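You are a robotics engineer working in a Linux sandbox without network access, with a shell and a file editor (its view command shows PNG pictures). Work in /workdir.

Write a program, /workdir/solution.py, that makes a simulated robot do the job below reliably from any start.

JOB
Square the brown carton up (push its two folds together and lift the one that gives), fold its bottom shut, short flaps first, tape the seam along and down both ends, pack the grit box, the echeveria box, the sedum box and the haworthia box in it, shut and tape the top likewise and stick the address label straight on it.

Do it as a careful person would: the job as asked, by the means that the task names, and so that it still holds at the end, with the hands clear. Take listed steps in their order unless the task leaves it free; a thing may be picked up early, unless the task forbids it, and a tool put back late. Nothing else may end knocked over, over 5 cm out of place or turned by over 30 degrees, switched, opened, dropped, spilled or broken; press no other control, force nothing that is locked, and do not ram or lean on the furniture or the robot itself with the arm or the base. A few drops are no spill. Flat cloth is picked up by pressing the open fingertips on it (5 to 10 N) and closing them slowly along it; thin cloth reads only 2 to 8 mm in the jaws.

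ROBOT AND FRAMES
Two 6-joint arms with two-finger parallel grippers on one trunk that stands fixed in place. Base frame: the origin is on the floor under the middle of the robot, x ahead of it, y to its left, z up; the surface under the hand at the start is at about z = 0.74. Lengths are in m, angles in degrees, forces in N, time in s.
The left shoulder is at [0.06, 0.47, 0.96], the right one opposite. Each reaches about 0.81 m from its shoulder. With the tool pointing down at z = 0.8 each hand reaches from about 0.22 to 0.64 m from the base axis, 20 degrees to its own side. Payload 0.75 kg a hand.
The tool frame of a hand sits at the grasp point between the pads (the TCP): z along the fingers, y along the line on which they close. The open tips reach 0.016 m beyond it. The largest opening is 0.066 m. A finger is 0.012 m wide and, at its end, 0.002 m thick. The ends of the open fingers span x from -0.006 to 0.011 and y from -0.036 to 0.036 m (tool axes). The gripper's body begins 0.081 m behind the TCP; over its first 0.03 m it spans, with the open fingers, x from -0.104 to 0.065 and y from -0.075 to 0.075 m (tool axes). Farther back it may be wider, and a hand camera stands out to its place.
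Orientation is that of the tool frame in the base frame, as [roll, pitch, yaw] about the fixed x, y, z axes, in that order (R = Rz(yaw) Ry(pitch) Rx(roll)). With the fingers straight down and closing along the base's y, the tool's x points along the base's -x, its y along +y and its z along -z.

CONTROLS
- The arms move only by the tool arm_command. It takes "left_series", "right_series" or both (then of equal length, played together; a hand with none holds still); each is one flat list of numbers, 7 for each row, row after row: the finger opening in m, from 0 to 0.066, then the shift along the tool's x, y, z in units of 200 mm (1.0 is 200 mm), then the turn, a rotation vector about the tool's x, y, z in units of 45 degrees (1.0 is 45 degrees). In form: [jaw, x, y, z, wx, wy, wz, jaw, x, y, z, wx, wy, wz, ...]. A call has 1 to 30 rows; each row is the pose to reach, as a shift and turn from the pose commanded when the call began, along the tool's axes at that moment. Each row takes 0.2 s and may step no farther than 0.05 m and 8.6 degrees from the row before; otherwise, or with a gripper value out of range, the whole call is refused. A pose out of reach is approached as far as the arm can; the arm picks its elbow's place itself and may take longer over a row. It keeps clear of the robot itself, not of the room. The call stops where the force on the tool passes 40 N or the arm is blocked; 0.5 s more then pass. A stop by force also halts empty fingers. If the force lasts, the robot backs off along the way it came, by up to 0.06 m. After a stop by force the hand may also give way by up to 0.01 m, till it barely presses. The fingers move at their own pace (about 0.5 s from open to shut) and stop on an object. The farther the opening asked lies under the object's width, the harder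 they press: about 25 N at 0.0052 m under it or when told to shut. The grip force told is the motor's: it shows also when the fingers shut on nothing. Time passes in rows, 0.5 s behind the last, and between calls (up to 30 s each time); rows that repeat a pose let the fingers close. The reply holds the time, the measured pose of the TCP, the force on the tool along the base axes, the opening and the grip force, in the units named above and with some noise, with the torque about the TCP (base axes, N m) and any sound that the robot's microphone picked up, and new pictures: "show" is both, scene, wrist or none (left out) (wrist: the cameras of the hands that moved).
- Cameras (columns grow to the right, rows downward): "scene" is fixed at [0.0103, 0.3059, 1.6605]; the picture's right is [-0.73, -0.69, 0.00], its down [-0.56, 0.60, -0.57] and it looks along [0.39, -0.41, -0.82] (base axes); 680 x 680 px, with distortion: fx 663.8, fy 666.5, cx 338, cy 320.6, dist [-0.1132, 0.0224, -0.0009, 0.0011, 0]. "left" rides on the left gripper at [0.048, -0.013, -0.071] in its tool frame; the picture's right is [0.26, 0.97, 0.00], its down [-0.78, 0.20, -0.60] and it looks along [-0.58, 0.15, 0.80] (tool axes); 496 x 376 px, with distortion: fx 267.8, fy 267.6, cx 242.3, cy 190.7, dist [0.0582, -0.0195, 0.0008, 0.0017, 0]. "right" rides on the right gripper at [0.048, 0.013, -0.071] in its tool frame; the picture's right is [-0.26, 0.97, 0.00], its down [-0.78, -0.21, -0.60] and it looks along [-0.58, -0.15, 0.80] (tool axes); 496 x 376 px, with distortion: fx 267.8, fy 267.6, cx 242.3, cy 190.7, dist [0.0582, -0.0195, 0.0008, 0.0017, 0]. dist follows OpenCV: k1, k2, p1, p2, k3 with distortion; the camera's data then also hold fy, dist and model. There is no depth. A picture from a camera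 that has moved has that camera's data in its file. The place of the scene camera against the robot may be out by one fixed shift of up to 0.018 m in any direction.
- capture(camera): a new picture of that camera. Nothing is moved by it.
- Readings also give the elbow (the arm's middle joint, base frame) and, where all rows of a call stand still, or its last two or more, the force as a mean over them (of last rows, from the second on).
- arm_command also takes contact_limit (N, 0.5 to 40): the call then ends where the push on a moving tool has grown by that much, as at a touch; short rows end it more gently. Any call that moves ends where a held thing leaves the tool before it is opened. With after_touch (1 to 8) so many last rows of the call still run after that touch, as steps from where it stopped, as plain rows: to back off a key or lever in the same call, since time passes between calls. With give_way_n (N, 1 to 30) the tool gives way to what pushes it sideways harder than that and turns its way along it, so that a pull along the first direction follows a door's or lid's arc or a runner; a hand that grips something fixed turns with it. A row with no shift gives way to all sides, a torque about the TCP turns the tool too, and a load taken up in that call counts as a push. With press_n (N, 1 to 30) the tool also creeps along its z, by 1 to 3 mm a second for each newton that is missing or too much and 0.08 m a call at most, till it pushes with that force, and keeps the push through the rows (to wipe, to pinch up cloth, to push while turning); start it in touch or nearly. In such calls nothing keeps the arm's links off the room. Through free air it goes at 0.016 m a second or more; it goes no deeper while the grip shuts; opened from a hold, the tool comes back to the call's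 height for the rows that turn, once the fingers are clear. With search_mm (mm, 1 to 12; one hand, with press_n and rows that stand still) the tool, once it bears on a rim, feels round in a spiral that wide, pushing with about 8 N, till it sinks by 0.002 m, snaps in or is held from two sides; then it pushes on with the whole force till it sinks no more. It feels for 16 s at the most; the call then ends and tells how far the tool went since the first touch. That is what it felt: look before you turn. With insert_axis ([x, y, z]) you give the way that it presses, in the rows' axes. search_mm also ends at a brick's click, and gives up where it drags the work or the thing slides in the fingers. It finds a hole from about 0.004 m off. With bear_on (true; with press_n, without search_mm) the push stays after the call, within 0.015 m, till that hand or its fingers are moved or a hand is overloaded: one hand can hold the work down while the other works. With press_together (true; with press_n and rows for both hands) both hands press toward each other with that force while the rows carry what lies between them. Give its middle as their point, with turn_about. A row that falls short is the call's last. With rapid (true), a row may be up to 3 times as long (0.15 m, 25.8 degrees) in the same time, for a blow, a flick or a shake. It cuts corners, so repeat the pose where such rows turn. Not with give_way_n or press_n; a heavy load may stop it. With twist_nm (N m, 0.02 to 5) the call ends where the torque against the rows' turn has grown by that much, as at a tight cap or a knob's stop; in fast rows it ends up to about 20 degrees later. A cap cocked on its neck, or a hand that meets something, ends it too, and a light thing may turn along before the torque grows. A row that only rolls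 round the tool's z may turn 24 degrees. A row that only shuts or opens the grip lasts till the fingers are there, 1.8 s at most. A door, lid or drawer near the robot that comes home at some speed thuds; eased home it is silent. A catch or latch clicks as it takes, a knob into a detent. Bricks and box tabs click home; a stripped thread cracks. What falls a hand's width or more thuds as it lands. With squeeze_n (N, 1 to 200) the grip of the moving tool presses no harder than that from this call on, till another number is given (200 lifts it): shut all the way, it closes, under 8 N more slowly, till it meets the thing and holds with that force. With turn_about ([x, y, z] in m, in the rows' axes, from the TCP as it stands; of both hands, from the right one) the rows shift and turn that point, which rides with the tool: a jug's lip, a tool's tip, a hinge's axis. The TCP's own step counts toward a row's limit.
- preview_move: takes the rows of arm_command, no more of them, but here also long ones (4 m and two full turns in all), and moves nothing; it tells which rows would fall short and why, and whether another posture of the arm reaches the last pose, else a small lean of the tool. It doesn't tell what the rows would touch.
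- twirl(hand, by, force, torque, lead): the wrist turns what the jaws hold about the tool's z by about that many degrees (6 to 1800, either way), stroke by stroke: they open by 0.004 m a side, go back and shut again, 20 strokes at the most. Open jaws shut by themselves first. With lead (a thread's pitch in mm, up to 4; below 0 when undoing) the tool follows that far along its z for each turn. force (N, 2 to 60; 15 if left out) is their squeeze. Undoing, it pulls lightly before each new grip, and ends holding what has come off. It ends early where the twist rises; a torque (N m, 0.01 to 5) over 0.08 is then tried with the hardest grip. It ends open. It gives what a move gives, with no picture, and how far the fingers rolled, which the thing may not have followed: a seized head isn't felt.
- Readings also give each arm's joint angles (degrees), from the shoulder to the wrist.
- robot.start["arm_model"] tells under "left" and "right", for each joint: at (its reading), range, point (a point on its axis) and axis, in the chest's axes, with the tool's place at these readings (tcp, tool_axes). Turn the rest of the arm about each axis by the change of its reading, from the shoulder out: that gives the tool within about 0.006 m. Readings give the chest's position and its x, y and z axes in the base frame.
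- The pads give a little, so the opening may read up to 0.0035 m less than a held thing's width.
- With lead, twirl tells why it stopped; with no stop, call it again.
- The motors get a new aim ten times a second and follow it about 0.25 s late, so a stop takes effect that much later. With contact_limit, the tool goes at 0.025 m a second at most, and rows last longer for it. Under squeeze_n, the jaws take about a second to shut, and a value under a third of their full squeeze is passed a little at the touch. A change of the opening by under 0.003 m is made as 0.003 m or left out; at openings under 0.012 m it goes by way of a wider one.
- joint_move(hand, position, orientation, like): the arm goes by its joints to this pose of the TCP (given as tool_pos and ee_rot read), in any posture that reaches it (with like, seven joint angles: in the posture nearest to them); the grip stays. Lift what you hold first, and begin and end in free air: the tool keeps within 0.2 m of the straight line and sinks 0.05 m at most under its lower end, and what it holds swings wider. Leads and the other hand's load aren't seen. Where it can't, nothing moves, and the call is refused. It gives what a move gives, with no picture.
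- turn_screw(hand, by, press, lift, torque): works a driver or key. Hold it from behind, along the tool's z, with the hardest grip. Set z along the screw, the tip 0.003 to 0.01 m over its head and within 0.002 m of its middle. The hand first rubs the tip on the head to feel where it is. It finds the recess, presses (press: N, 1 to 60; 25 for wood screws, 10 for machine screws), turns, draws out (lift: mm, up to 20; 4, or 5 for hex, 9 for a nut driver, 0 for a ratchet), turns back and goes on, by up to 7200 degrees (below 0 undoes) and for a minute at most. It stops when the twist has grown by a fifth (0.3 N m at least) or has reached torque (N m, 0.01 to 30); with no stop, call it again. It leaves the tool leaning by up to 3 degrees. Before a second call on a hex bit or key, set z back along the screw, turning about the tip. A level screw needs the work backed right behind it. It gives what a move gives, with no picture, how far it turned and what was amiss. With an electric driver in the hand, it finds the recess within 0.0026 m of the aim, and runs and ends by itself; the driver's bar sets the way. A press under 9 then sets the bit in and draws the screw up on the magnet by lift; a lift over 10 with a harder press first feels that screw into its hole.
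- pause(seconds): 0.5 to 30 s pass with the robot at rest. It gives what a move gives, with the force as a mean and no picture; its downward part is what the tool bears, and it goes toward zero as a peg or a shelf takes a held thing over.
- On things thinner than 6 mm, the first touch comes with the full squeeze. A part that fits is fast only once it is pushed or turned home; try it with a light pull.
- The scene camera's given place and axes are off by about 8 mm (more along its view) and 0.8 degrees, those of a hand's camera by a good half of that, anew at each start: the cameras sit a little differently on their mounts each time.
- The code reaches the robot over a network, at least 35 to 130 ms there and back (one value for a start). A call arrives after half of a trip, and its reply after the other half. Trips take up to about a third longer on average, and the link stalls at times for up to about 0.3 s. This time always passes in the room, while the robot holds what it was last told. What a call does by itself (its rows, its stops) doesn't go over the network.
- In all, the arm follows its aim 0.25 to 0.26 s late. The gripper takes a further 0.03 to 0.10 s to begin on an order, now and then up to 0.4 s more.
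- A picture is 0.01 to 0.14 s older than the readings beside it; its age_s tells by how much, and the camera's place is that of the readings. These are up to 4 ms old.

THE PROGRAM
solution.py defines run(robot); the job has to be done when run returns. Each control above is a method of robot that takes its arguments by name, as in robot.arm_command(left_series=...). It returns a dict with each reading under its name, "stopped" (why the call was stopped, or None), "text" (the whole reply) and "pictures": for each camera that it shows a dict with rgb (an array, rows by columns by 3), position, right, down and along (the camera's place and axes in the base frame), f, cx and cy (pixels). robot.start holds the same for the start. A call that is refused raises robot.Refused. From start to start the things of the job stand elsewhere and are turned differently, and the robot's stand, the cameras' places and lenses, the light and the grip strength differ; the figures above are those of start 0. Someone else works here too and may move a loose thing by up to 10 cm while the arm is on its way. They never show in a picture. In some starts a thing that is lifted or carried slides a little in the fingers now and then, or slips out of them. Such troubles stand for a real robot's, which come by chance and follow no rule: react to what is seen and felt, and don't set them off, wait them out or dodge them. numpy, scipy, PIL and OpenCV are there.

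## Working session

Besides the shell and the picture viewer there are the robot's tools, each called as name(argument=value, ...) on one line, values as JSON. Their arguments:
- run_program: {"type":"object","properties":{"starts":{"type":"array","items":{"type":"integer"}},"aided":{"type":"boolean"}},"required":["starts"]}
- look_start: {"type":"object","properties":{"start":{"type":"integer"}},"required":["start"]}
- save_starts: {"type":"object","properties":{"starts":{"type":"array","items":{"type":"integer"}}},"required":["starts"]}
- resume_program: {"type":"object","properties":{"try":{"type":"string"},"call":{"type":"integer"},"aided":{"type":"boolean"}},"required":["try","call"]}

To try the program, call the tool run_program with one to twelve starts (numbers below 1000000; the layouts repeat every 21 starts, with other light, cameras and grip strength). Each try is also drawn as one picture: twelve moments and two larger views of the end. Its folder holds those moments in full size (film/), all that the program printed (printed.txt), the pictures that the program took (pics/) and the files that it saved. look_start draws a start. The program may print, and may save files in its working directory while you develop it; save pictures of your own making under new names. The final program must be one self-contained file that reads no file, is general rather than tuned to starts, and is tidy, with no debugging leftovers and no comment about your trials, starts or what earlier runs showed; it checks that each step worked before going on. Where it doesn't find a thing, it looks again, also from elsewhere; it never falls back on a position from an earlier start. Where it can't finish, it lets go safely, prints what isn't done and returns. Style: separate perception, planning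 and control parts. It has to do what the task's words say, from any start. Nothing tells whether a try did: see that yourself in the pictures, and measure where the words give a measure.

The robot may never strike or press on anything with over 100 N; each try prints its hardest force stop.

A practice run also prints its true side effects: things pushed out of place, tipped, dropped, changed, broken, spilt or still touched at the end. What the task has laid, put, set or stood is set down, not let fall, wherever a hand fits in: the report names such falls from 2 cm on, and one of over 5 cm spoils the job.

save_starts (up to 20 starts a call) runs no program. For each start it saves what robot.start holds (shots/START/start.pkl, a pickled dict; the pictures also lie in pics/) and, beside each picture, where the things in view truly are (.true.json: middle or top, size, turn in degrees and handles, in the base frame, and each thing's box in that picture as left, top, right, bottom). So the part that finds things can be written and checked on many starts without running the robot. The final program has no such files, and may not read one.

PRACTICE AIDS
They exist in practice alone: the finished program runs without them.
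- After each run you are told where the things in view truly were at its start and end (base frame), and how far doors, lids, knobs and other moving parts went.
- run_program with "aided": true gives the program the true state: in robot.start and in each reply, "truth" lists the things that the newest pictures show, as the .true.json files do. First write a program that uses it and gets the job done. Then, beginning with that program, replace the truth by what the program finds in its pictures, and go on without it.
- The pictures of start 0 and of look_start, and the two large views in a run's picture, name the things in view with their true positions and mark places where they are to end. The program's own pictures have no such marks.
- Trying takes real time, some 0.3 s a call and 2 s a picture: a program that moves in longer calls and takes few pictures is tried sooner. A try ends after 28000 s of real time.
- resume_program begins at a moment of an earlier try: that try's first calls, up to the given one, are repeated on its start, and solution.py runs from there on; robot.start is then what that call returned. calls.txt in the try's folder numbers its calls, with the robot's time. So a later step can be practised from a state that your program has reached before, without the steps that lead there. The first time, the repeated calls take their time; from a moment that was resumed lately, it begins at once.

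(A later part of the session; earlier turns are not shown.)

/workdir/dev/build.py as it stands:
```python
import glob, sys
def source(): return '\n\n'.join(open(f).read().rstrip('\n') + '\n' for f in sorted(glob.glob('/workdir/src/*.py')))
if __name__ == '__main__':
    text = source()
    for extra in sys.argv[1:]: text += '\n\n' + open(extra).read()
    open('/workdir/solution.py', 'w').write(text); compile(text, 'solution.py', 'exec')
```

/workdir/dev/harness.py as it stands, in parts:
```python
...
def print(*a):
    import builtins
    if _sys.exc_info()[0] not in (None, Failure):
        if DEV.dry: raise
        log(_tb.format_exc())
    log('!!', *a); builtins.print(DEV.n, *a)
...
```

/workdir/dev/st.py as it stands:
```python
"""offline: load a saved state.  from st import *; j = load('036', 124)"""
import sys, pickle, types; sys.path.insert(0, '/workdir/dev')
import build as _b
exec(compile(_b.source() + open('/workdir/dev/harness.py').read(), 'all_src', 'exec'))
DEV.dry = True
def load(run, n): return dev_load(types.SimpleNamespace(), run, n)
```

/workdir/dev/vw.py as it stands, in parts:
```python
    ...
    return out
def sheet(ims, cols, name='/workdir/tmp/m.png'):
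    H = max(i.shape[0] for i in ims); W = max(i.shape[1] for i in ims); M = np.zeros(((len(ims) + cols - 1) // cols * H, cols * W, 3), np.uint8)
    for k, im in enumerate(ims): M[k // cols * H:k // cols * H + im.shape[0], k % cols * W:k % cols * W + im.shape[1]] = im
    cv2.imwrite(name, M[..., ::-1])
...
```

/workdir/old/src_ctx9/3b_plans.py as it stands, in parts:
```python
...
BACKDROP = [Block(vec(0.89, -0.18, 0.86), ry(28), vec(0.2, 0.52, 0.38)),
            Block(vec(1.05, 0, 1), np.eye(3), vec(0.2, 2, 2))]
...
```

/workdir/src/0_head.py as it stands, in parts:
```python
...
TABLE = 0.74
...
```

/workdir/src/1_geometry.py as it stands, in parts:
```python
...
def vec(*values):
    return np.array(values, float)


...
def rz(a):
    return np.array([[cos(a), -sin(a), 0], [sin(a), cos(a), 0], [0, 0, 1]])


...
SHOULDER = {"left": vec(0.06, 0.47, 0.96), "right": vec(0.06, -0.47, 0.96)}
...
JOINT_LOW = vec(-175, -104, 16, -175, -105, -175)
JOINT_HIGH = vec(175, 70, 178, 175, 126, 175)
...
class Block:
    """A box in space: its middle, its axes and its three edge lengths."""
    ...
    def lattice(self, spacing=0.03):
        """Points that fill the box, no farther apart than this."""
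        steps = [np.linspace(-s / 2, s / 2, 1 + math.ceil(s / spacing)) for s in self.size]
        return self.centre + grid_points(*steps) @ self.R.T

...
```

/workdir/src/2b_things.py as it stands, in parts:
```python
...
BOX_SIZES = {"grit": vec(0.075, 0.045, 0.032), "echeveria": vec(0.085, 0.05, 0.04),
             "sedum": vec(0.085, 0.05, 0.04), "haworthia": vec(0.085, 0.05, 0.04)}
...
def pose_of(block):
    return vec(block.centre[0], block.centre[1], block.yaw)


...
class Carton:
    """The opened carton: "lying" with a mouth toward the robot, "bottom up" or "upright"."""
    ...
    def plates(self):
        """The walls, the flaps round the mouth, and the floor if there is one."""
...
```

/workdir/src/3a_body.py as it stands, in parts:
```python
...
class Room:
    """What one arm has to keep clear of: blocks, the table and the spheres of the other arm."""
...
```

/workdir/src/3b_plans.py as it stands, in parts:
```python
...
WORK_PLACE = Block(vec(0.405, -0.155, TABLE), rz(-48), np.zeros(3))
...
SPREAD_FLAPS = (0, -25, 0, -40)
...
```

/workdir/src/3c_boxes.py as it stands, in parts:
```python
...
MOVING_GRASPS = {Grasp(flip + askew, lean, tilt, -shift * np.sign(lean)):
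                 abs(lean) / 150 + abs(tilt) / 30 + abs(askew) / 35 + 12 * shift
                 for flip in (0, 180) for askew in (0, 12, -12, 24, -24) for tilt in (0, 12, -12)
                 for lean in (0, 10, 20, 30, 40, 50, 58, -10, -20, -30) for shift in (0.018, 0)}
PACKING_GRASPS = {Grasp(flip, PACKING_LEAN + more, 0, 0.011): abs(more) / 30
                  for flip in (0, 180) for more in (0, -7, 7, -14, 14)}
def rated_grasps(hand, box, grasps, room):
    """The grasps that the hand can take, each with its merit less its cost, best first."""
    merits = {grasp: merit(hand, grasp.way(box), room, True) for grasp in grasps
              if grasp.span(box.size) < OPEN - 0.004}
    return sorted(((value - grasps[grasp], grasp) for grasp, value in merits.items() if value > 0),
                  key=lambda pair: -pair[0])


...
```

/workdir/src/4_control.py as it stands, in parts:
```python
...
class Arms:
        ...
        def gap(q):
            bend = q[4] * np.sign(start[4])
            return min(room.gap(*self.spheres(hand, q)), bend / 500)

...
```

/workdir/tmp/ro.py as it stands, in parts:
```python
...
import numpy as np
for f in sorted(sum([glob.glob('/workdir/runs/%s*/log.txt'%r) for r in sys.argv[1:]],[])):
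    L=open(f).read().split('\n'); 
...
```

```bash
cd /workdir && cat src/4_control.py
```

```text
# ----------------------------------------------------------------------------
# Control
# ----------------------------------------------------------------------------

STIFFNESS = np.radians(vec(80, 215, 215, 55, 105, 26))
FRICTION_LAG = vec(0.2, 0.52, 0.35, 0.12, 0.11, 0.2)
SAG = vec(0, 0.17, 0.13, 0.7, 0.45, 0.9)
ROW_TIME = 0.2


def joint_torques(hand, q, force, point):
    axes, points = joint_axes(hand, q)
    return (axes * np.cross(point - points, force)).sum(1)


def gravity_torques(hand, q):
    _, R, elbow, wrist = forward(hand, q)
    links = ((7.8, 0.3 * SHOULDER[hand] + 0.7 * elbow, 2), (7.2, 0.4 * elbow + 0.6 * wrist, 4),
             (7.8, wrist + R @ vec(-0.012, 0, 0.085), 6))
    return sum(joint_torques(hand, q, -weight * UP, centre) * (np.arange(6) < joints)
               for weight, centre, joints in links)


@dataclass
class Load:
    """What a hand holds, in the tool's axes."""
    weight: float = 0.0
    centre: np.ndarray = field(default_factory=lambda: np.zeros(3))
    point: np.ndarray = field(default_factory=lambda: vec(0, 0, TIP))      # where it pushes
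    outline: np.ndarray = field(default_factory=lambda: np.zeros((0, 3)))


@dataclass
class ArmState:
    goal: Goal          # where the tool truly is to be
    q: np.ndarray       # the true joint angles for that
    sent: Goal          # the pose that the robot was last told
    drift: np.ndarray   # which way each joint last moved, from -1 to 1


class Arms:
    """Moves the arms to true poses, making up for offsets, sag, friction and softness."""

    def __init__(self, robot, calibration):
        self.robot, self.calibration = robot, calibration
        self.reading = dict(robot.start)
        self.load = {hand: Load() for hand in HANDS}
        self.settled = True
        self.heard = ""
        self.trail = []         # the goals that each hand has had since it was last in free air
        self.state = {}
        for hand in HANDS:
            self.state[hand] = ArmState(None, None, self.read_pose(hand, OPEN), np.zeros(6))
            self.rest_here(hand)

    def call(self, name, **arguments):
        reply = getattr(self.robot, name)(**arguments)
        self.reading.update(reply)
        self.heard += reply.get("heard") or ""
        self.settled = name in ("pause", "capture")
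        return reply

    def read_joints(self, hand):
        return np.delete(np.array(self.reading[hand + "_joint angles"], float), 2)

    def read_pose(self, hand, jaw=None):
        R = Rotation.from_euler("xyz", self.reading[hand + "_ee_rot"], degrees=True).as_matrix()
        return Goal(np.array(self.reading[hand + "_tool_pos"], float), R, jaw)

    def joints(self, hand):
        return self.read_joints(hand) + self.calibration.offsets(hand)

    def pose(self, hand):
        """Where the tool truly is."""
        return Goal(*forward(hand, self.joints(hand))[:2], self.state[hand].sent.jaw)

    def goal(self, hand):
        return self.state[hand].goal

    def opening(self, hand):
        return self.reading[hand + "_grip_width"]

    def force(self, hand):
        return np.array(self.reading[hand + "_force"], float)

    def rest_here(self, hand):
        self.state[hand].goal, self.state[hand].q = self.pose(hand), self.joints(hand)

    def view(self, name):
        """A new picture, placed by the calibration and with the arms marked in it."""
        if not self.settled:
            self.pause(0.5)
        picture = self.call("capture", camera=name)["pictures"][name]
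        view = View(name, picture, None if name == "scene" else self.read_joints(name))
        self.calibration.place(view)
        hide_robot(view, {h: self.joints(h) for h in HANDS}, {h: self.opening(h) for h in HANDS})
        return view

    def pause(self, seconds):
        self.call("pause", seconds=seconds)

    def order(self, hand, q, goal, drift):
        """The joint angles to ask for, so that the joints come to q."""
        tcp, R = forward(hand, q)[:2]
        load = self.load[hand]
        torque = (joint_torques(hand, q, goal.push, tcp + R @ load.point)
                  + joint_axes(hand, q)[0] @ goal.twist
                  + joint_torques(hand, q, load.weight * UP, tcp + R @ load.centre))
        return (q - self.calibration.offsets(hand) - SAG * gravity_torques(hand, q)
                + FRICTION_LAG * drift + torque / STIFFNESS)

    def swing(self, hand, q):
        """Go to these joint angles through free air; False if the arm has not come to them."""
        state = self.state[hand]
        drift = np.clip(state.drift + (q - state.q) / FRICTION_LAG, -1, 1)
        goal = Goal(*forward(hand, q)[:2], state.sent.jaw)
        asked = self.order(hand, q, goal, drift)
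        p, R = forward(hand, asked)[:2]
        try:
            reply = self.call("joint_move", hand=hand, position=p.tolist(),
                              orientation=Rotation.from_matrix(R).as_euler("xyz", True).tolist(),
                              like=np.insert(asked, 2, 0).tolist())
        except self.robot.Refused:
            return False
        self.state[hand] = ArmState(goal, q, Goal(p, R, goal.jaw), drift)
        if reply["stopped"]:
            self.halted(hand)
            raise Failure(f"the {hand} arm was stopped on its way")
        if np.abs(self.joints(hand) - q).max() > 8:
            self.rest_here(hand)
            return False
        return True

    def halted(self, hand):
        self.state[hand].sent = self.read_pose(hand, self.state[hand].sent.jaw)
        self.rest_here(hand)

    def spheres(self, hand, q=None):
        return body_spheres(hand, self.state[hand].q if q is None else q, self.opening(hand),
                            self.load[hand].outline)

    def travel(self, hand, q, blocks):
        """Go to these joint angles, round the blocks and the other arm."""
        room = Room(blocks, self.spheres(OTHER[hand]))
        for stride in (0.6, 0.4, 0.25, 0.15):
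            start = self.state[hand].q
            legs = find_way(start, q, lambda q: room.gap(*self.spheres(hand, q)))
            if legs is None:
                break
            if all(self.swing(hand, stop) for a, b in zip([start] + legs, legs)
                   for stop in stops_between(a, b, stride)):
                self.end_trail(hand)
                return
        raise Failure(f"the {hand} arm finds no free way")

    def glide(self, hand, goal, blocks):
        """Go smoothly to a goal, round the blocks and the other arm, with the wrist bent one way."""
        room, start = Room(blocks, self.spheres(OTHER[hand])), self.state[hand].q
        end = inverse(hand, goal.p, goal.R, start[4] < 0)

        def gap(q):
            bend = q[4] * np.sign(start[4])
            return min(room.gap(*self.spheres(hand, q)), bend / 500)

        legs = None if end is None else find_way(start, end, gap, 0.035)
        if legs is None:
            raise Failure(f"the {hand} arm finds no free way")
        self.move(**{hand: joint_way(hand, [start] + legs, goal.jaw)})
        self.end_trail(hand)

    def end_trail(self, hand):
        self.trail = [{h: goal for h, goal in row.items() if h != hand}
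                      for row in self.trail if set(row) != {hand}]

    def leave_by(self, hand, shift):
        """Have the hand back out by this shift, and not the way it came."""
        self.end_trail(hand)
        self.trail.append({hand: self.goal(hand).shifted(shift)})

    def retrace(self):
        """Lead the hands back the way they came, as far as they can follow it.
        A stop leaves their last orders unknown, so there they are given a pose outright."""
        trail = self.trail[::-1]
        for hands, rows in itertools.groupby(trail, key=tuple):
            ways = zip(*(row.values() for row in rows))
            with suppress(Failure):
                self.move(**dict(zip(hands, map(list, ways))), speed=0.1)
        self.trail = []
        for hand in set().union(*trail):
            self.swing(hand, self.state[hand].q)

    def move(self, speed=0.15, spin=35, hold=1, options=None, **ways):
        """Lead the hands through their goals, together."""
        ways = {hand: way if isinstance(way, list) else [way] for hand, way in ways.items()}
        goals = {hand: [self.goal(hand)] for hand in ways}
        for k in range(max(map(len, ways.values()))):
            legs = {hand: (goals[hand][-1], way[min(k, len(way) - 1)])
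                    for hand, way in ways.items()}
            count = max(steps_between(a, b, speed * ROW_TIME, spin * ROW_TIME)
                        for a, b in legs.values())
            for hand, (a, b) in legs.items():
                goals[hand] += between(a, b if b.jaw is not None else replace(b, jaw=a.jaw), count)
        states = {hand: self.states_for(hand, way[1:] + way[-1:] * hold)
                  for hand, way in goals.items()}
        rows = self.rows_for(states)
        size = math.ceil(len(rows) / math.ceil(len(rows) / 30))
        for k in range(0, len(rows), size):
            self.play(rows[k:k + size], options or {})

    def states_for(self, hand, goals):
        states = [self.state[hand]]
        for goal in goals:
            last = states[-1]
            q = inverse_near(hand, goal.p, goal.R, last.q)
            if joint_margin(q) < -4:
                raise Failure(f"the {hand} arm cannot reach {np.round(goal.p, 3)}")
            drift = np.clip(last.drift + (q - last.q) / FRICTION_LAG, -1, 1)
            asked = np.clip(self.order(hand, q, goal, drift), JOINT_LOW + 1, JOINT_HIGH - 1)
            states.append(ArmState(goal, q, Goal(*forward(hand, asked)[:2], goal.jaw), drift))
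        return states

    @staticmethod
    def rows_for(states):
        """One state of each moving arm a row; steps that are too long are divided."""
        rows = []
        for k in range(1, len(next(iter(states.values())))):
            count = max(steps_between(s[k - 1].sent, s[k].sent, 0.047, 8.2)
                        for s in states.values())
            parts = {hand: between(s[k - 1].sent, s[k].sent, count) for hand, s in states.items()}
            rows += [{hand: replace(states[hand][k], sent=parts[hand][i]) for hand in states}
                     for i in range(count)]
        return rows

    def play(self, rows, options):
        arguments = dict(options)
        for hand in rows[0]:
            start = self.state[hand].sent
            arguments[hand + "_series"] = [
                float(value) for sent in (row[hand].sent for row in rows)
                for value in (sent.jaw, *((sent.p - start.p) @ start.R / 0.2),
                              *(turn_of(start.R.T @ sent.R) / 45))]
        try:
            reply = self.call("arm_command", **arguments)
        except self.robot.Refused as refusal:
            raise Failure(f"a move was refused: {refusal}") from refusal
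        stop = reply["stopped"] or next((key for key in reply if "out of reach" in key), None)
        goals = [{hand: state.goal for hand, state in row.items()} for row in [self.state] + rows]
        goals[0] = {hand: goals[0][hand] for hand in rows[0]}
        self.state.update(rows[-1])
        if stop:
            misses = [sum(norm(goal.p - self.pose(hand).p) for hand, goal in row.items()) for row in goals]
            self.trail += goals[:1 + np.argmin(misses)]
            for hand in rows[0]:
                self.halted(hand)
                if "left the tool" in stop and hand + " hand" in stop:
                    self.load[hand] = Load()
                    self.leave_by(hand, 0.03 * UP - 0.04 * self.goal(hand).R[:, 2])
            raise Failure(f"a move was stopped: {stop}")
        self.trail += goals[:-1]

    def perform(self, legs):
        for leg in legs:
            self.move(**leg)

    def give(self, hand, direction):
        """How far the fingertips yield for each newton along a direction."""
        state = self.state[hand]
        levers = joint_torques(hand, state.q, direction, state.goal.tip)
        return math.radians(levers @ (levers / STIFFNESS))

    def lag(self, hand):
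        """How far the point that pushes is behind its goal."""
        goal, pose = self.goal(hand), self.pose(hand)
        return goal.p - pose.p + (goal.R - pose.R) @ self.load[hand].point

    def lead(self, most, speed=0.05, **ways):
        """Go from goal to goal, pushing harder or less hard, by up to `most`, as the lag shows."""
        extra = dict.fromkeys(ways, 0.0)
        for goals in zip(*ways.values()):
            pushing = {hand: unit(goal.push) for hand, goal in zip(ways, goals) if goal.push.any()}
            self.move(speed, hold=0, **{
                hand: replace(goal, push=goal.push + extra[hand] * pushing.get(hand, 0))
                for hand, goal in zip(ways, goals)})
            for hand, along in pushing.items():
                more = 0.7 * (self.lag(hand) @ along) / self.give(hand, along)
                extra[hand] = np.clip(extra[hand] + np.clip(more, -2, 3), -3, most)

    def lower(self, hand, goal, steps=4):
        """Sink to the goal in short steps, but not on past a touch."""
        for step in between(self.goal(hand), goal, steps):
            if self.force(hand)[2] < 12 and self.lag(hand)[2] > -0.012:
                self.move(**{hand: step}, speed=0.02)

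    def grip(self, hand, jaw, squeeze=200, rows=3):
        self.move(**{hand: replace(self.goal(hand), jaw=jaw)}, hold=rows,
                  options={"squeeze_n": squeeze})
        return self.opening(hand)
```

```bash
cd /workdir && cat > tmp/pv.py <<'E'
"""pv.py RUN cols scale name... : raw pictures of a plain run"""
import sys, glob, cv2, numpy as np
d = glob.glob('/workdir/runs/%s*' % sys.argv[1])[0]; cols, sc = int(sys.argv[2]), float(sys.argv[3]); ims = []
for n in sys.argv[4:]:
    f = glob.glob(d + '/pics/%03d_*.png' % int(n))[0]; im = cv2.imread(f)
    s = sc * 376 / im.shape[0]; im = cv2.resize(im, None, fx=s, fy=s, interpolation=cv2.INTER_AREA if s < 1 else cv2.INTER_CUBIC)
    cv2.putText(im, f.split('/')[-1][:-4], (4, 14), 0, 0.5, (0, 255, 255), 1); ims.append(im)
H = max(i.shape[0] for i in ims); W = max(i.shape[1] for i in ims); M = np.zeros(((len(ims) + cols - 1) // cols * H, cols * W, 3), np.uint8)
for k, im in enumerate(ims): M[k // cols * H:k // cols * H + im.shape[0], k % cols * W:k % cols * W + im.shape[1]] = im
cv2.imwrite('/workdir/tmp/m.png', M)
E
./py tmp/pv.py 081_start48 3 0.9 655 658 678 681 699 702 703 712 716; cat runs/081_start48/pics/681_right.json;  cat runs/081_start48/pics/678_right.json
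```

```text
{"position": [0.3528, 0.0524, 0.8519], "right": [0.3324, -0.9431, 0.0044], "down": [-0.8151, -0.2848, 0.5046], "along": [-0.4746, -0.1713, -0.8634], "f": 267.8, "cx": 242.3, "cy": 190.7, "fy": 267.6, "dist": [0.0582, -0.0195, 0.0008, 0.0017, 0], "model": "radial", "age_s": 0.125}{"position": [0.349, 0.0537, 0.931], "right": [0.3058, -0.9521, -0.0056], "down": [-0.8261, -0.2683, 0.4955], "along": [-0.4733, -0.1469, -0.8686], "f": 267.8, "cx": 242.3, "cy": 190.7, "fy": 267.6, "dist": [0.0582, -0.0195, 0.0008, 0.0017, 0], "model": "radial", "age_s": 0.115}
```

View /workdir/tmp/m.png

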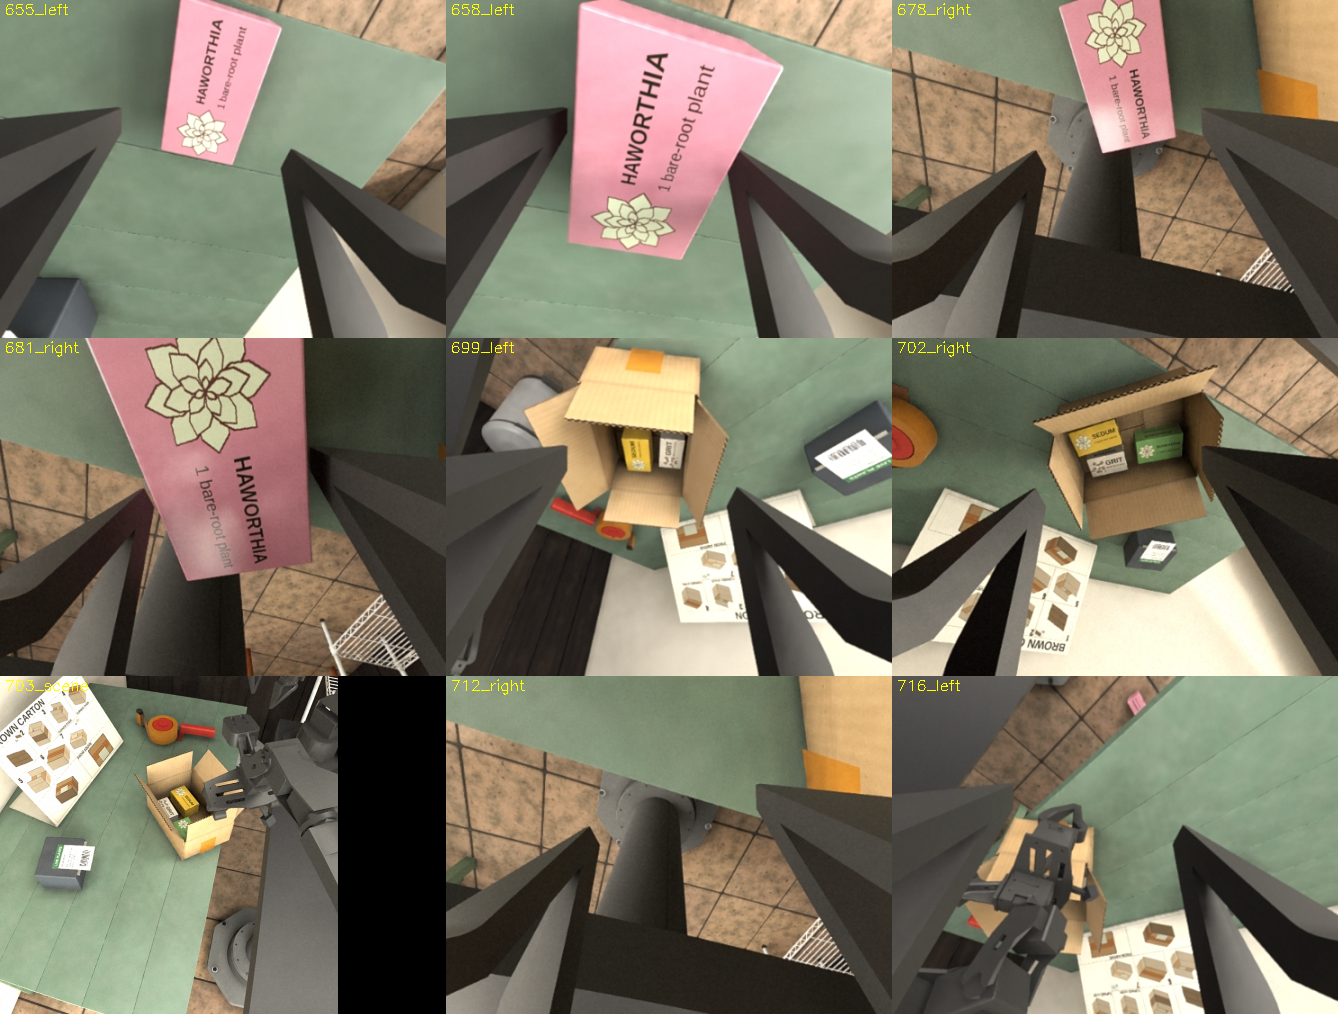

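```bash
cd /workdir && grep -h -i "left the tool\|stopped on its way" runs/0[6-8]*/printed.txt runs/0[6-8]*/log.txt 2>/dev/null | cut -c1-170 | sort | uniq -c | sort -rn | head -30; cat src/3a_body.py; cat src/2b_things.py
```

```text
      1 Could not square the carton up: the left arm was stopped on its way.
      1 Could not square the carton up: a move was stopped: stopped in row 5 (left hand): the held thing left the tool; the commanded pose is now the measured one.
      1 Could not shut and tape the top: a move was stopped: stopped in row 10 (right hand): the held thing left the tool; the commanded pose is now the measured one.
      1 Could not shut and tape the bottom: a move was stopped: stopped in row 6 (right hand): the held thing left the tool; the commanded pose is now the measured one.
      1 Could not shut and tape the bottom: a move was stopped: stopped in row 15 (right hand): the held thing left the tool; the commanded pose is now the measured one.
      1 Could not pack the sedum box: a move was stopped: stopped in row 5 (right hand): the held thing left the tool; the commanded pose is now the measured one.
      1 Could not pack the haworthia box: a move was stopped: stopped in row 6 (right hand): the held thing left the tool; the commanded pose is now the measured one.
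      1 Could not pack the haworthia box: a move was stopped: stopped in row 5 (left hand): the held thing left the tool; the commanded pose is now the measured one.
      1 Could not pack the grit box: a move was stopped: stopped in row 6 (left hand): the held thing left the tool; the commanded pose is now the measured one.
      1 871 Could not shut and tape the top: a move was stopped: stopped in row 8 (right hand): the held thing left the tool; the commanded pose is now the measured one.
      1 871 !! Could not shut and tape the top: a move was stopped: stopped in row 8 (right hand): the held thing left the tool; the commanded pose is now the measured one.
      1 870    ODD arm_command {'stopped': 'stopped in row 8 (right hand): the held thing left the tool; the commanded pose is now the measured one'}
      1 428 Could not shut and tape the bottom: a move was stopped: stopped in row 11 (right hand): the held thing left the tool; the commanded pose is now the measured one.
      1 428 !! Could not shut and tape the bottom: a move was stopped: stopped in row 11 (right hand): the held thing left the tool; the commanded pose is now the measured one.
      1 427    ODD arm_command {'stopped': 'stopped in row 11 (right hand): the held thing left the tool; the commanded pose is now the measured one'}
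# ----------------------------------------------------------------------------
# Planning: the robot's shape, clearances and postures
# ----------------------------------------------------------------------------

def finger_points(jaw, side, depths=(0, 0.015, 0.035, 0.055, 0.075, 0.095)):
    """Points on the edges of one wedge-shaped finger, in the tool's axes."""
    return np.array([(0.0025 + sx * (0.006 + 0.305 * min(d, 0.075)),
                      side * (jaw / 2 + across), TIP - d)
                     for d in depths for sx in (-1, 1)
                     for across in (0.07 * d, 0.002 + 0.384 * min(d, 0.08))])


RAIL = grid_points((-0.035, 0.015), np.linspace(-0.072, 0.072, 7), (-0.081, -0.115))
HOUSING = np.array([(x, y, z) for x, z in ((-0.064, -0.113), (-0.083, -0.104), (-0.102, -0.095),
                                           (-0.118, -0.122), (-0.08, -0.145))
                    for y in (-0.022, 0, 0.022)])
LENS = grid_points((0.04, 0.066), (-0.024, 0.024), (-0.078, -0.1))


PLATFORM = Block(vec(-0.12, 0, 0.8), np.eye(3), vec(0.6, 1.24, 0.066))
SHOULDER_LIFT = vec(0, 1, 0, 0, 0, 0)
SWEEP = np.radians(vec(0.55, 0.55, 0.45, 0.18, 0.22, 0.08))


@lru_cache
def gripper_points(jaw):
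    return np.vstack([finger_points(jaw, -1), finger_points(jaw, 1), RAIL, HOUSING, LENS])


def body_spheres(hand, q, jaw, cargo=np.zeros((0, 3))):
    """Centres and radii of spheres that outline an arm, its gripper and what that holds."""
    tcp, R, elbow, wrist = forward(hand, q)
    hard = np.vstack([gripper_points(round(jaw, 3)), cargo])
    links = np.vstack([np.linspace(tcp - 0.135 * R[:, 2], wrist, 3),
                       np.linspace(wrist, elbow, 8)[1:],
                       np.linspace(elbow, SHOULDER[hand], 6)[1:-1]])
    return (np.vstack([tcp + hard @ R.T, links]),
            np.r_[np.zeros(len(hard)), np.full(len(links), 0.04)])


class Room:
    """What one arm has to keep clear of: blocks, the table and the spheres of the other arm."""

    def __init__(self, blocks, spheres=None):
        blocks = [PLATFORM, *blocks]
        self.centres = np.array([block.centre for block in blocks])[:, None]
        self.axes = np.array([block.R for block in blocks])
        self.halves = np.array([block.size for block in blocks])[:, None] / 2
        self.spheres = spheres

    def gap(self, points, radii, table=True):
        d = np.abs((points - self.centres) @ self.axes) - self.halves
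        gaps = (np.linalg.norm(np.maximum(d, 0), axis=-1) + np.minimum(d.max(-1), 0)).min(0)
        if table:
            gaps = np.minimum(gaps, points[:, 2] - TABLE)
        if self.spheres is not None:
            gaps = np.minimum(gaps, (cdist(points, self.spheres[0]) - self.spheres[1]).min(1) - 0.015)
        return float((gaps - radii).min())


def follow(hand, goals, first):
    """Joint angles along the goals, from those of the first; None if the arm cannot follow."""
    path = [first]
    for goal in goals[1:]:
        if path[-1] is None:
            return None
        path.append(inverse_near(hand, goal.p, goal.R, path[-1]))
    return None if path[-1] is None else np.array(path)


def ease(path):
    """How comfortable a joint path is: degrees left to the limits and to the straight wrist."""
    if path is None:
        return -math.inf
    return min(min(joint_margin(q) for q in path) - 5, np.abs(path[:, 4]).min() - 6)


def best_posture(hand, goals):
    """The first joint angles of the easier way to follow the goals, and its ease."""
    paths = [follow(hand, densified(goals), inverse(hand, goals[0].p, goals[0].R, flipped))
             for flipped in (False, True)]
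    path = max(paths, key=lambda path: min(ease(path), 20))
    return (None if path is None else path[0]), ease(path)


def merit(hand, way, room, spaced=False):
    """How well the arm follows the goals clear of the room: 1 at best, under 0 if it cannot.
    Goals that are `spaced` closely enough are checked without those between them."""
    best = -math.inf
    for flipped in (False, True):
        first = inverse(hand, way[0].p, way[0].R, flipped)
        if best < 1 and joint_margin(first) > 5:
            path = follow(hand, way if spaced else densified(way), first)
            if ease(path) > max(0, 10 * best):
                gap = min(room.gap(*body_spheres(hand, q, way[0].jaw)) for q in path)
                best = max(best, min(1, ease(path) / 10, (gap - 0.003) / 0.012))
    return best


def steps_between(a, b, shift, turn):
    return max(1, math.ceil(norm(b.p - a.p) / shift - 1e-6),
               math.ceil(norm(turn_of(a.R.T @ b.R)) / turn - 1e-6))


def between(a, b, count):
    """`count` evenly spaced goals from just after a up to b."""
    turn = turn_of(a.R.T @ b.R)
    return [Goal(a.p + (b.p - a.p) * t, a.R @ turned(turn * t), b.jaw,
                 a.push + (b.push - a.push) * t, a.twist + (b.twist - a.twist) * t)
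            for t in np.arange(1, count + 1) / count]


def densified(goals, shift=0.03, turn=10):
    out = [goals[0]]
    for a, b in zip(goals, goals[1:]):
        out += between(a, b, steps_between(a, b, shift, turn))
    return out


def joint_way(hand, postures, jaw):
    """Goals along straight lines between joint postures."""
    path = postures[:1]
    for a, b in zip(postures, postures[1:]):
        path += list(np.linspace(a, b, 2 + int(np.abs((b - a) * SWEEP).sum() / 0.045))[1:])
    return [Goal(*forward(hand, q)[:2], jaw) for q in path]


def find_way(start, end, gap, margin=0.025):
    """Joint angles that lead from start to end in straight legs, with `gap(q)` over the margin
    but for the ends; None if none are found. Two random trees grow toward each other."""
    ends = [(q, gap(q) - 0.002) for q in (start, end)]
    rng = np.random.default_rng(0)

    def is_free(a, b):
        for q in np.linspace(a, b, 2 + int(np.abs((b - a) * SWEEP).sum() / 0.02))[:0:-1]:
            if gap(q) < min(margin, *(g + 0.1 * np.abs((q - e) * SWEEP).sum() for e, g in ends)):
                return False
        return True

    def grow(tree, target):
        nodes = np.array([branch[-1] for branch in tree])
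        branch = tree[int(np.abs((nodes - target) * SWEEP).sum(1).argmin())]
        for q in np.linspace(branch[-1], target,
                             2 + int(np.abs((target - branch[-1]) * SWEEP).sum() / 0.12))[1:]:
            if not is_free(branch[-1], q):
                return branch, False
            branch = branch + [q]
            tree.append(branch)
        return branch, True

    if is_free(start, end):
        return [end]
    for first, last in sorted(itertools.product((0, 8, 16, 24), repeat=2), key=sum)[1:]:
        way = [start, start - first * SHOULDER_LIFT, end - last * SHOULDER_LIFT, end]
        if all(map(is_free, way, way[1:])):
            return [b for a, b in zip(way, way[1:]) if (a != b).any()]
    trees = [[[start]], [[end]]]
    for attempt in range(400):
        k = attempt % 2
        target = (start + (end - start) * rng.random() - 15 * SHOULDER_LIFT
                  + rng.normal(size=6) * vec(15, 20, 20, 20, 20, 20) * (1 + attempt / 150))
        mine, _ = grow(trees[k], np.clip(target, JOINT_LOW + 6, JOINT_HIGH - 6))
        other, met = grow(trees[1 - k], mine[-1])
        if met:
            way, legs = (mine + other[-2::-1])[::1 - 2 * k], []
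            while len(way) > 1:
                way = way[next((i for i in range(len(way) - 1, 1, -1)
                                if abs(way[i][4]) > 5 and is_free(way[0], way[i])), 1):]
                legs.append(way[0])
            return legs
    return None


def stops_between(start, end, stride):
    """Joint angles that divide a leg, clear of the straight wrist if that can be done."""
    least = 1 + int(np.abs((end - start) * SWEEP).sum() / stride)
    return max((np.linspace(start, end, 1 + count)[1:] for count in range(least, least + 3)),
               key=lambda stops: min(8, np.abs(stops[:, 4]).min()))


def hide_robot(view, q, jaw):
    """Mark the pixels of a view that the arms cover."""
    covered = np.zeros(view.free.shape, np.uint8)

    def cover(points):
        local = (points - view.p) @ view.R.T
        shown = local[:, 2] > np.maximum(0.004, 0.62 * np.hypot(local[:, 0], local[:, 1]))
        if shown.sum() > 2:
            cv2.fillConvexPoly(covered, cv2.convexHull(view.project(points[shown]).astype(int)), 1)

    ball = unit(grid_points((-1, 0.01, 1), (-1, 0.01, 1), (-1, 0.01, 1)))
    for hand in HANDS:
        tcp, R, elbow, wrist = forward(hand, q[hand])
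        parts = []
        for side in (-1, 1):
            edges = finger_points(jaw[hand], side, np.linspace(0, 0.095, 20)).reshape(-1, 4, 3)
            parts.append(np.linspace(edges[:, :, None], edges[:, None], 8).reshape(-1, 3))
        if hand != view.name:
            parts += [RAIL, HOUSING, LENS]
            for a, b, radius in ((tcp - 0.125 * R[:, 2], wrist, 0.045), (wrist, elbow, 0.045),
                                 (elbow, SHOULDER[hand], 0.055)):
                cover((np.linspace(a, b, 6)[:, None] + radius * ball).reshape(-1, 3))
        for part in parts:
            cover(tcp + part @ R.T)
    view.free &= cv2.dilate(covered, np.ones((7, 7) if view.name == "scene" else (15, 15))) == 0
# ----------------------------------------------------------------------------
# Perception: the things of the job
# ----------------------------------------------------------------------------

LENGTH, WIDTH, HEIGHT, FLAP, CARD = 0.22, 0.15, 0.096, 0.075, 0.0035
BOX_SIZES = {"grit": vec(0.075, 0.045, 0.032), "echeveria": vec(0.085, 0.05, 0.04),
             "sedum": vec(0.085, 0.05, 0.04), "haworthia": vec(0.085, 0.05, 0.04)}
BOX_COLOURS = {"grit": "white", "echeveria": "green", "sedum": "yellow", "haworthia": "pink"}
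FLAT = vec(LENGTH + WIDTH, HEIGHT + 2 * FLAP, 0.009)
FEEDER, LABEL = vec(0.12, 0.118, 0.075), vec(0.07, 0.1, 0)
GUN, ROLLER, GUN_GRIP = vec(0.307, 0.125, 0.058), vec(0.1415, -0.0505, 0), vec(-0.046, -0.017, -0.002)
RING = np.array([(cos(a), sin(a), 0) for a in range(0, 360, 12)])
GUN_ROLL = np.vstack([vec(0.037, 0.0092, z) + 0.054 * RING for z in (-0.023, 0.024)])
GUN_TAPE = [np.vstack([ROLLER + z * UP + 0.0125 * RING for z in (-0.023, 0.024)]),
            np.array([(x, y, z) for x, y in ((0.131, -0.056), (0.085, 0.0335)) for z in (-0.023, 0.024)])]
GUN_HUB = vec(0.037, 0.0092, 0.024) + 0.0362 * RING
GUN_HANDLE = np.vstack([Block(vec(-0.0853, -0.017, -0.0014), np.eye(3),
                              vec(0.1265, 0.013, 0.03) + 0.006 * axis).corners()
                        for axis in np.eye(3)])
BACKDROP = [Block(vec(0.89, -0.18, 0.86), ry(28), vec(0.2, 0.52, 0.38)),
            Block(vec(1.05, 0, TABLE + 0.6), np.eye(3), vec(0.2, 2, 1.2))]
RIGHT, FAR, LEFT, NEAR = range(4)


def standing_at(pose, size):
    """The block that stands on the table at a pose of x, y and yaw."""
    return Block(vec(pose[0], pose[1], TABLE + size[2] / 2), rz(pose[2]), size)


def pose_of(block):
    return vec(block.centre[0], block.centre[1], block.yaw)


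def on_its_side(box):
    return standing_at(pose_of(box), box.size[[0, 2, 1]])


def is_near(a, b, shift, turn):
    return norm(a[:2] - b[:2]) < shift and abs(wrap(a[2] - b[2])) < turn


def feeder_of(label):
    return standing_at((*label.at(0, 0.0335, 0)[:2], label.yaw), FEEDER)


def gun_blocks(gun):
    """The gun's handle, nose and roll."""
    parts = [((-0.085, -0.017), 0, (0.137, 0.022)), ((0.09, -0.035), 0, (0.13, 0.055))]
    parts += [((0.037, 0.009), turn, (0.106, 0.03)) for turn in range(0, 180, 30)]
    return [Block(gun.at(*at, 0), gun.R @ rz(turn), vec(*size, GUN[2])) for at, turn, size in parts]


@dataclass(frozen=True)
class Carton:
    """The opened carton: "lying" with a mouth toward the robot, "bottom up" or "upright"."""
    stance: str
    pose: np.ndarray                    # x, y and yaw of its middle
    skew: float = 0.0                   # how far its end walls are from square
    flaps: tuple = (0, 0, 0, 0)         # how far each flap round the mouth leans in
    least: tuple = (-3, -60, -3, -60)   # how little it can, as it is creased
    taped: bool = False                 # whether the gun has been run over these flaps

    @property
    def depth(self):
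        return HEIGHT + (0.001 if self.stance == "upright" else FLAP)

    @cached_property
    def rim(self):
        """The middle of the mouth, with x along the long walls and z out of the mouth."""
        x, y, yaw = self.pose
        if self.stance != "lying":
            return Block(vec(x, y, TABLE + self.depth), rz(yaw), np.zeros(3))
        R = rz(yaw) @ rx(90)
        middle = vec(x, y, TABLE + 0.003 + WIDTH / 2 * cos(self.skew))
        return Block(middle + R[:, 2] * HEIGHT / 2, R, np.zeros(3))

    def with_flaps(self, angles):
        return replace(self, flaps=tuple(angles.get(side, self.flaps[side]) for side in range(4)))

    def plates(self):
        """The walls, the flaps round the mouth, and the floor if there is one."""
        walls, flaps = [], []
        if self.stance == "upright":
            walls.append(standing_at(self.pose, vec(LENGTH, WIDTH, 2 * CARD)))
        for side, lean in enumerate(self.flaps):
            short = side in (RIGHT, LEFT)
            axes = self.rim.R @ rz(90 * side + self.skew * short)
            out = self.rim.R @ rz(90 * side + self.skew * (not short))[:, 0]
            hinge = self.rim.centre + out * (LENGTH if short else WIDTH) / 2
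            span = WIDTH if short else LENGTH
            walls.append(Block(hinge - axes[:, 2] * self.depth / 2, axes,
                               vec(CARD, span + CARD, self.depth)))
            axes = axes @ ry(-lean)
            flaps.append(Block(hinge + axes[:, 2] * FLAP / 2, axes, vec(CARD, span - CARD, FLAP)))
        return walls + flaps
```

```bash
cd /workdir && cat > tmp/ho.py <<'E'
from st import *
print(SPREAD_FLAPS, WORK_PLACE.centre, JOINT_LOW, JOINT_HIGH, SHOULDER)
c = Carton("upright", pose_of(WORK_PLACE), 0, SPREAD_FLAPS)
room = Room(BACKDROP + c.plates())
size = BOX_SIZES['sedum']
xs = np.arange(0.29, 0.52, 0.02); ys = np.arange(0.0, 0.16, 0.02)
print('      ' + ''.join('%11.2f' % y for y in ys))
for x in xs:
    row = ''
    for y in ys:
        best = (-9, None, None)
        for yaw in range(0, 180, 15):
            spot = Block(vec(x, y, TABLE + size[2] / 2), rz(yaw), size)
            if room.gap(spot.lattice(), 0, table=False) < 0.02: continue
            g = rated_grasps('right', spot, PACKING_GRASPS, room)
            if g and g[0][0] > best[0]: best = (g[0][0], yaw, g[0][1].lean)
        row += '%5.2f/%3d/%-3d'[:] % best if best[1] is not None else '      .     '
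    print('%.2f  ' % x + row)
E
./py tmp/ho.py; grep -n "SPREAD_FLAPS\|WORK_PLACE =\|WORK_AREA =" src/3b_plans.py
```

```text
0 (0, -25, 0, -40) [ 0.405 -0.155  0.74 ] [-175. -104.   16. -175. -105. -175.] [175.  70. 178. 175. 126. 175.] {'left': array([0.06, 0.47, 0.96]), 'right': array([ 0.06, -0.47,  0.96])}
0              0.00       0.02       0.04       0.06       0.08       0.10       0.12       0.14
0 0.29   1.00/  0/-6  1.00/  0/-6  1.00/  0/-6  1.00/ 15/-6  0.86/ 45/-6  0.72/ 90/-13 0.53/ 90/-20 0.05/ 90/-20
0 0.31   1.00/120/-6  1.00/  0/-6  1.00/  0/-6  1.00/ 30/-6  0.77/ 45/-13 0.53/ 45/-13 0.29/ 45/-20-0.20/ 90/-20
0 0.33        .      0.96/150/-6  1.00/ 15/-6  0.92/ 45/-6  0.77/ 45/-13 0.53/ 45/-20 0.15/ 45/-20-0.27/ 75/-20
0 0.35        .           .      0.72/  0/-13 0.77/ 30/-13 0.58/ 45/-13 0.42/ 45/-20 0.02/ 75/-20      .     
0 0.37        .           .      0.45/  0/-20 0.48/ 15/-20 0.41/ 30/-20 0.20/ 45/-20-0.28/ 75/-20      .     
0 0.39        .           .     -0.39/165/-20-0.01/ 15/-13 0.18/ 30/-20-0.06/ 45/-20      .           .     
0 0.41        .           .           .           .     -0.34/ 30/-20      .           .           .     
0 0.43        .           .           .           .           .           .           .           .     
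0 0.45        .           .           .           .           .           .           .           .     
0 0.47        .           .           .           .           .           .           .           .     
0 0.49        .           .           .           .           .           .           .           .     
0 0.51        .           .           .           .           .           .           .           .     
17:WORK_PLACE = Block(vec(0.405, -0.155, TABLE), rz(-48), np.zeros(3))
18:WORK_AREA = [Block(WORK_PLACE.centre, WORK_PLACE.R, vec(0.25, 0.22, 0.2)),
21:SPREAD_FLAPS = (0, -25, 0, -40)
```

```bash
cd /workdir && cat src/1_geometry.py | sed -n 60,194p
```

```text
def aim(yaw, lean, roll=0):
    """Tool pointing down, its tip leaned toward the azimuth `yaw`, rolled about itself."""
    return rz(yaw) @ ry(180 - lean) @ rz(roll)


def frame(z, y):
    """Axes with the given z, and y as near to the given y as can be."""
    z = unit(z)
    y = unit(y - z * np.dot(y, z))
    return np.column_stack([np.cross(y, z), y, z])


SIDE = {"left": -1, "right": 1}
SHOULDER = {"left": vec(0.06, 0.47, 0.96), "right": vec(0.06, -0.47, 0.96)}
UPPER_ARM, FOREARM, HAND, ARM_BEND = 0.30594, 0.3, 0.2, 11.31
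JOINT_LOW = vec(-175, -104, 16, -175, -105, -175)
JOINT_HIGH = vec(175, 70, 178, 175, 126, 175)


def forward(hand, q):
    """TCP, tool axes, elbow and wrist for the six joint angles."""
    side = SIDE[hand]
    base = rz(side * q[0])
    elbow = SHOULDER[hand] + base @ ry(q[1] + ARM_BEND)[:, 2] * UPPER_ARM
    fore = base @ ry(q[1] + q[2])
    wrist = elbow + fore[:, 2] * FOREARM
    R = fore @ rz(side * q[3]) @ ry(q[4]) @ rz(side * q[5])
    return wrist + R[:, 2] * HAND, R, elbow, wrist


def joint_axes(hand, q):
    """Direction of each joint's axis and a point on it."""
    side = SIDE[hand]
    _, R, elbow, wrist = forward(hand, q)
    base = rz(side * q[0])
    fore = base @ ry(q[1] + q[2])
    axes = [side * UP, base[:, 1], base[:, 1], side * fore[:, 2],
            (fore @ rz(side * q[3]))[:, 1], side * R[:, 2]]
    return np.array(axes), np.array([SHOULDER[hand]] * 2 + [elbow] + [wrist] * 3)


def inverse(hand, p, R, flipped=False):
    """Joint angles for a tool pose with either bend of the wrist; None if out of reach."""
    side = SIDE[hand]
    w = p - R[:, 2] * HAND - SHOULDER[hand]
    c = (w @ w - UPPER_ARM ** 2 - FOREARM ** 2) / (2 * UPPER_ARM * FOREARM)
    if c > 1:
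        return None
    bend = math.acos(max(c, -1))
    lift = (math.atan2(math.hypot(w[0], w[1]), w[2])
            - math.atan2(FOREARM * math.sin(bend), UPPER_ARM + FOREARM * math.cos(bend)))
    yaw, q2, q3 = heading(w), math.degrees(lift) - ARM_BEND, math.degrees(bend) + ARM_BEND
    M = (rz(yaw) @ ry(q2 + q3)).T @ R
    q4, q6 = heading(M[:, 2]), heading((-M[2, 0], M[2, 1]))
    q5 = math.degrees(math.acos(min(1, max(-1, M[2, 2]))))
    if flipped:
        q4, q5, q6 = wrap(q4 + 180), -q5, wrap(q6 + 180)
    return vec(side * yaw, q2, q3, side * q4, q5, side * q6)


def inverse_near(hand, p, R, near):
    """The joint angles that continue from `near` without a jump."""
    q = inverse(hand, p, R)
    if q is None:
        return None
    other = q * vec(1, 1, 1, 1, -1, 1) + vec(0, 0, 0, 180, 0, 180)
    return min((near + wrap(k - near) for k in (q, other)), key=lambda k: np.abs(k - near).sum())


def joint_margin(q):
    return -math.inf if q is None else float(min((q - JOINT_LOW).min(), (JOINT_HIGH - q).min()))


@dataclass
class Block:
    """A box in space: its middle, its axes and its three edge lengths."""
    centre: np.ndarray
    R: np.ndarray
    size: np.ndarray

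    @property
    def yaw(self):
        return heading(self.R[:, 0])

    def at(self, *local):
        return self.centre + self.R @ vec(*local)

    def way(self, *local):
        return self.R @ vec(*local)

    def corners(self):
        signs = np.array(list(itertools.product((-0.5, 0.5), repeat=3)))
        return self.centre + (signs * self.size) @ self.R.T

    def lattice(self, spacing=0.03):
        """Points that fill the box, no farther apart than this."""
        steps = [np.linspace(-s / 2, s / 2, 1 + math.ceil(s / spacing)) for s in self.size]
        return self.centre + grid_points(*steps) @ self.R.T

    def distance(self, points):
        """Signed distance of each point from the box."""
        d = np.abs((points - self.centre) @ self.R) - self.size / 2
        return np.linalg.norm(np.maximum(d, 0), axis=-1) + np.minimum(d.max(-1), 0)


@dataclass
class Goal:
    """A pose of the TCP, the opening of the fingers, and the force and torque to exert there."""
    p: np.ndarray
    R: np.ndarray
    jaw: float = None
    push: np.ndarray = field(default_factory=lambda: np.zeros(3))
    twist: np.ndarray = field(default_factory=lambda: np.zeros(3))

    def shifted(self, shift, **changes):
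        """The goal moved into free air, where it pushes on nothing."""
        return replace(Goal(self.p + shift, self.R, self.jaw), **changes)

    @property
    def tip(self):
        return self.p + self.R[:, 2] * TIP


def tip_goal(tip, R, jaw=None, push=(0, 0, 0)):
    """The goal that puts the middle between the fingertips at `tip`."""
    return Goal(tip - R[:, 2] * TIP, R, jaw, vec(*push))


def touch_goal(point, normal, R, force=0.0, jaw=0.0):
    """The goal where the fingertips bear on a face at `point`, against its normal."""
    across = R.T @ normal
    corner = vec(0.0025 - 0.006 * np.clip(4 * across[0], -1, 1),
                 0 if jaw else -0.002 * np.clip(4 * across[1], -1, 1), TIP)
    return Goal(point - R @ corner, R, jaw, -force * normal)
```

```bash
cd /workdir && cat > tmp/ho.py <<'E'
from st import *
c = Carton("upright", pose_of(WORK_PLACE), 0, SPREAD_FLAPS)
room = Room(BACKDROP + c.plates())
size = BOX_SIZES['sedum']
xs = np.arange(0.43, 0.66, 0.02); ys = np.arange(-0.2, 0.07, 0.03)
print('      ' + ''.join('%14.2f' % y for y in ys))
for x in xs:
    row = ''
    for y in ys:
        best = (-9, None, None, None)
        for yaw in range(0, 180, 15):
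            spot = Block(vec(x, y, TABLE + size[2] / 2), rz(yaw), size)
            if room.gap(spot.lattice(), 0, table=False) < 0.02: continue
            g = rated_grasps('right', spot, PACKING_GRASPS, room)
            if g and g[0][0] > best[0]:
                l = rated_grasps('left', spot, MOVING_GRASPS, room)
                best = (g[0][0], yaw, g[0][1].lean, l[0][0] if l else -9)
        row += '%5.2f/%3d/%4.1f' % (best[0], best[1], best[3]) if best[1] is not None else '       .      '
    print('%.2f  ' % x + row)
E
./py tmp/ho.py; grep -h -i "table" runs/0[67]*/log.txt | head -40 | cut -c1-150
```

```text
0                -0.20         -0.17         -0.14         -0.11         -0.08         -0.05         -0.02          0.01          0.04          0.07
0 0.43         .             .             .             .             .             .             .             .             .             .      
0 0.45         .             .             .             .             .             .             .             .             .             .      
0 0.47         .             .             .             .             .             .             .             .             .             .      
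0 0.49         .             .             .             .             .             .             .             .             .             .      
0 0.51         .             .             .             .             .             .             .             .             .             .      
0 0.53         .             .             .             .             .             .             .             .             .             .      
0 0.55         .             .             .             .             .             .             .             .             .             .      
0 0.57         .             .             .             .             .             .             .             .             .             .      
0 0.59   0.11/105/-9.0       .             .             .             .             .             .             .             .             .      
0 0.61   0.25/ 60/-9.0       .             .             .             .             .             .             .             .             .      
0 0.63   0.33/ 60/-9.0       .             .             .             .             .             .             .             .             .      
0 0.65         .             .             .             .             .             .             .             .             .             .      
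TypeError: 'NoneType' object is not subscriptable
```

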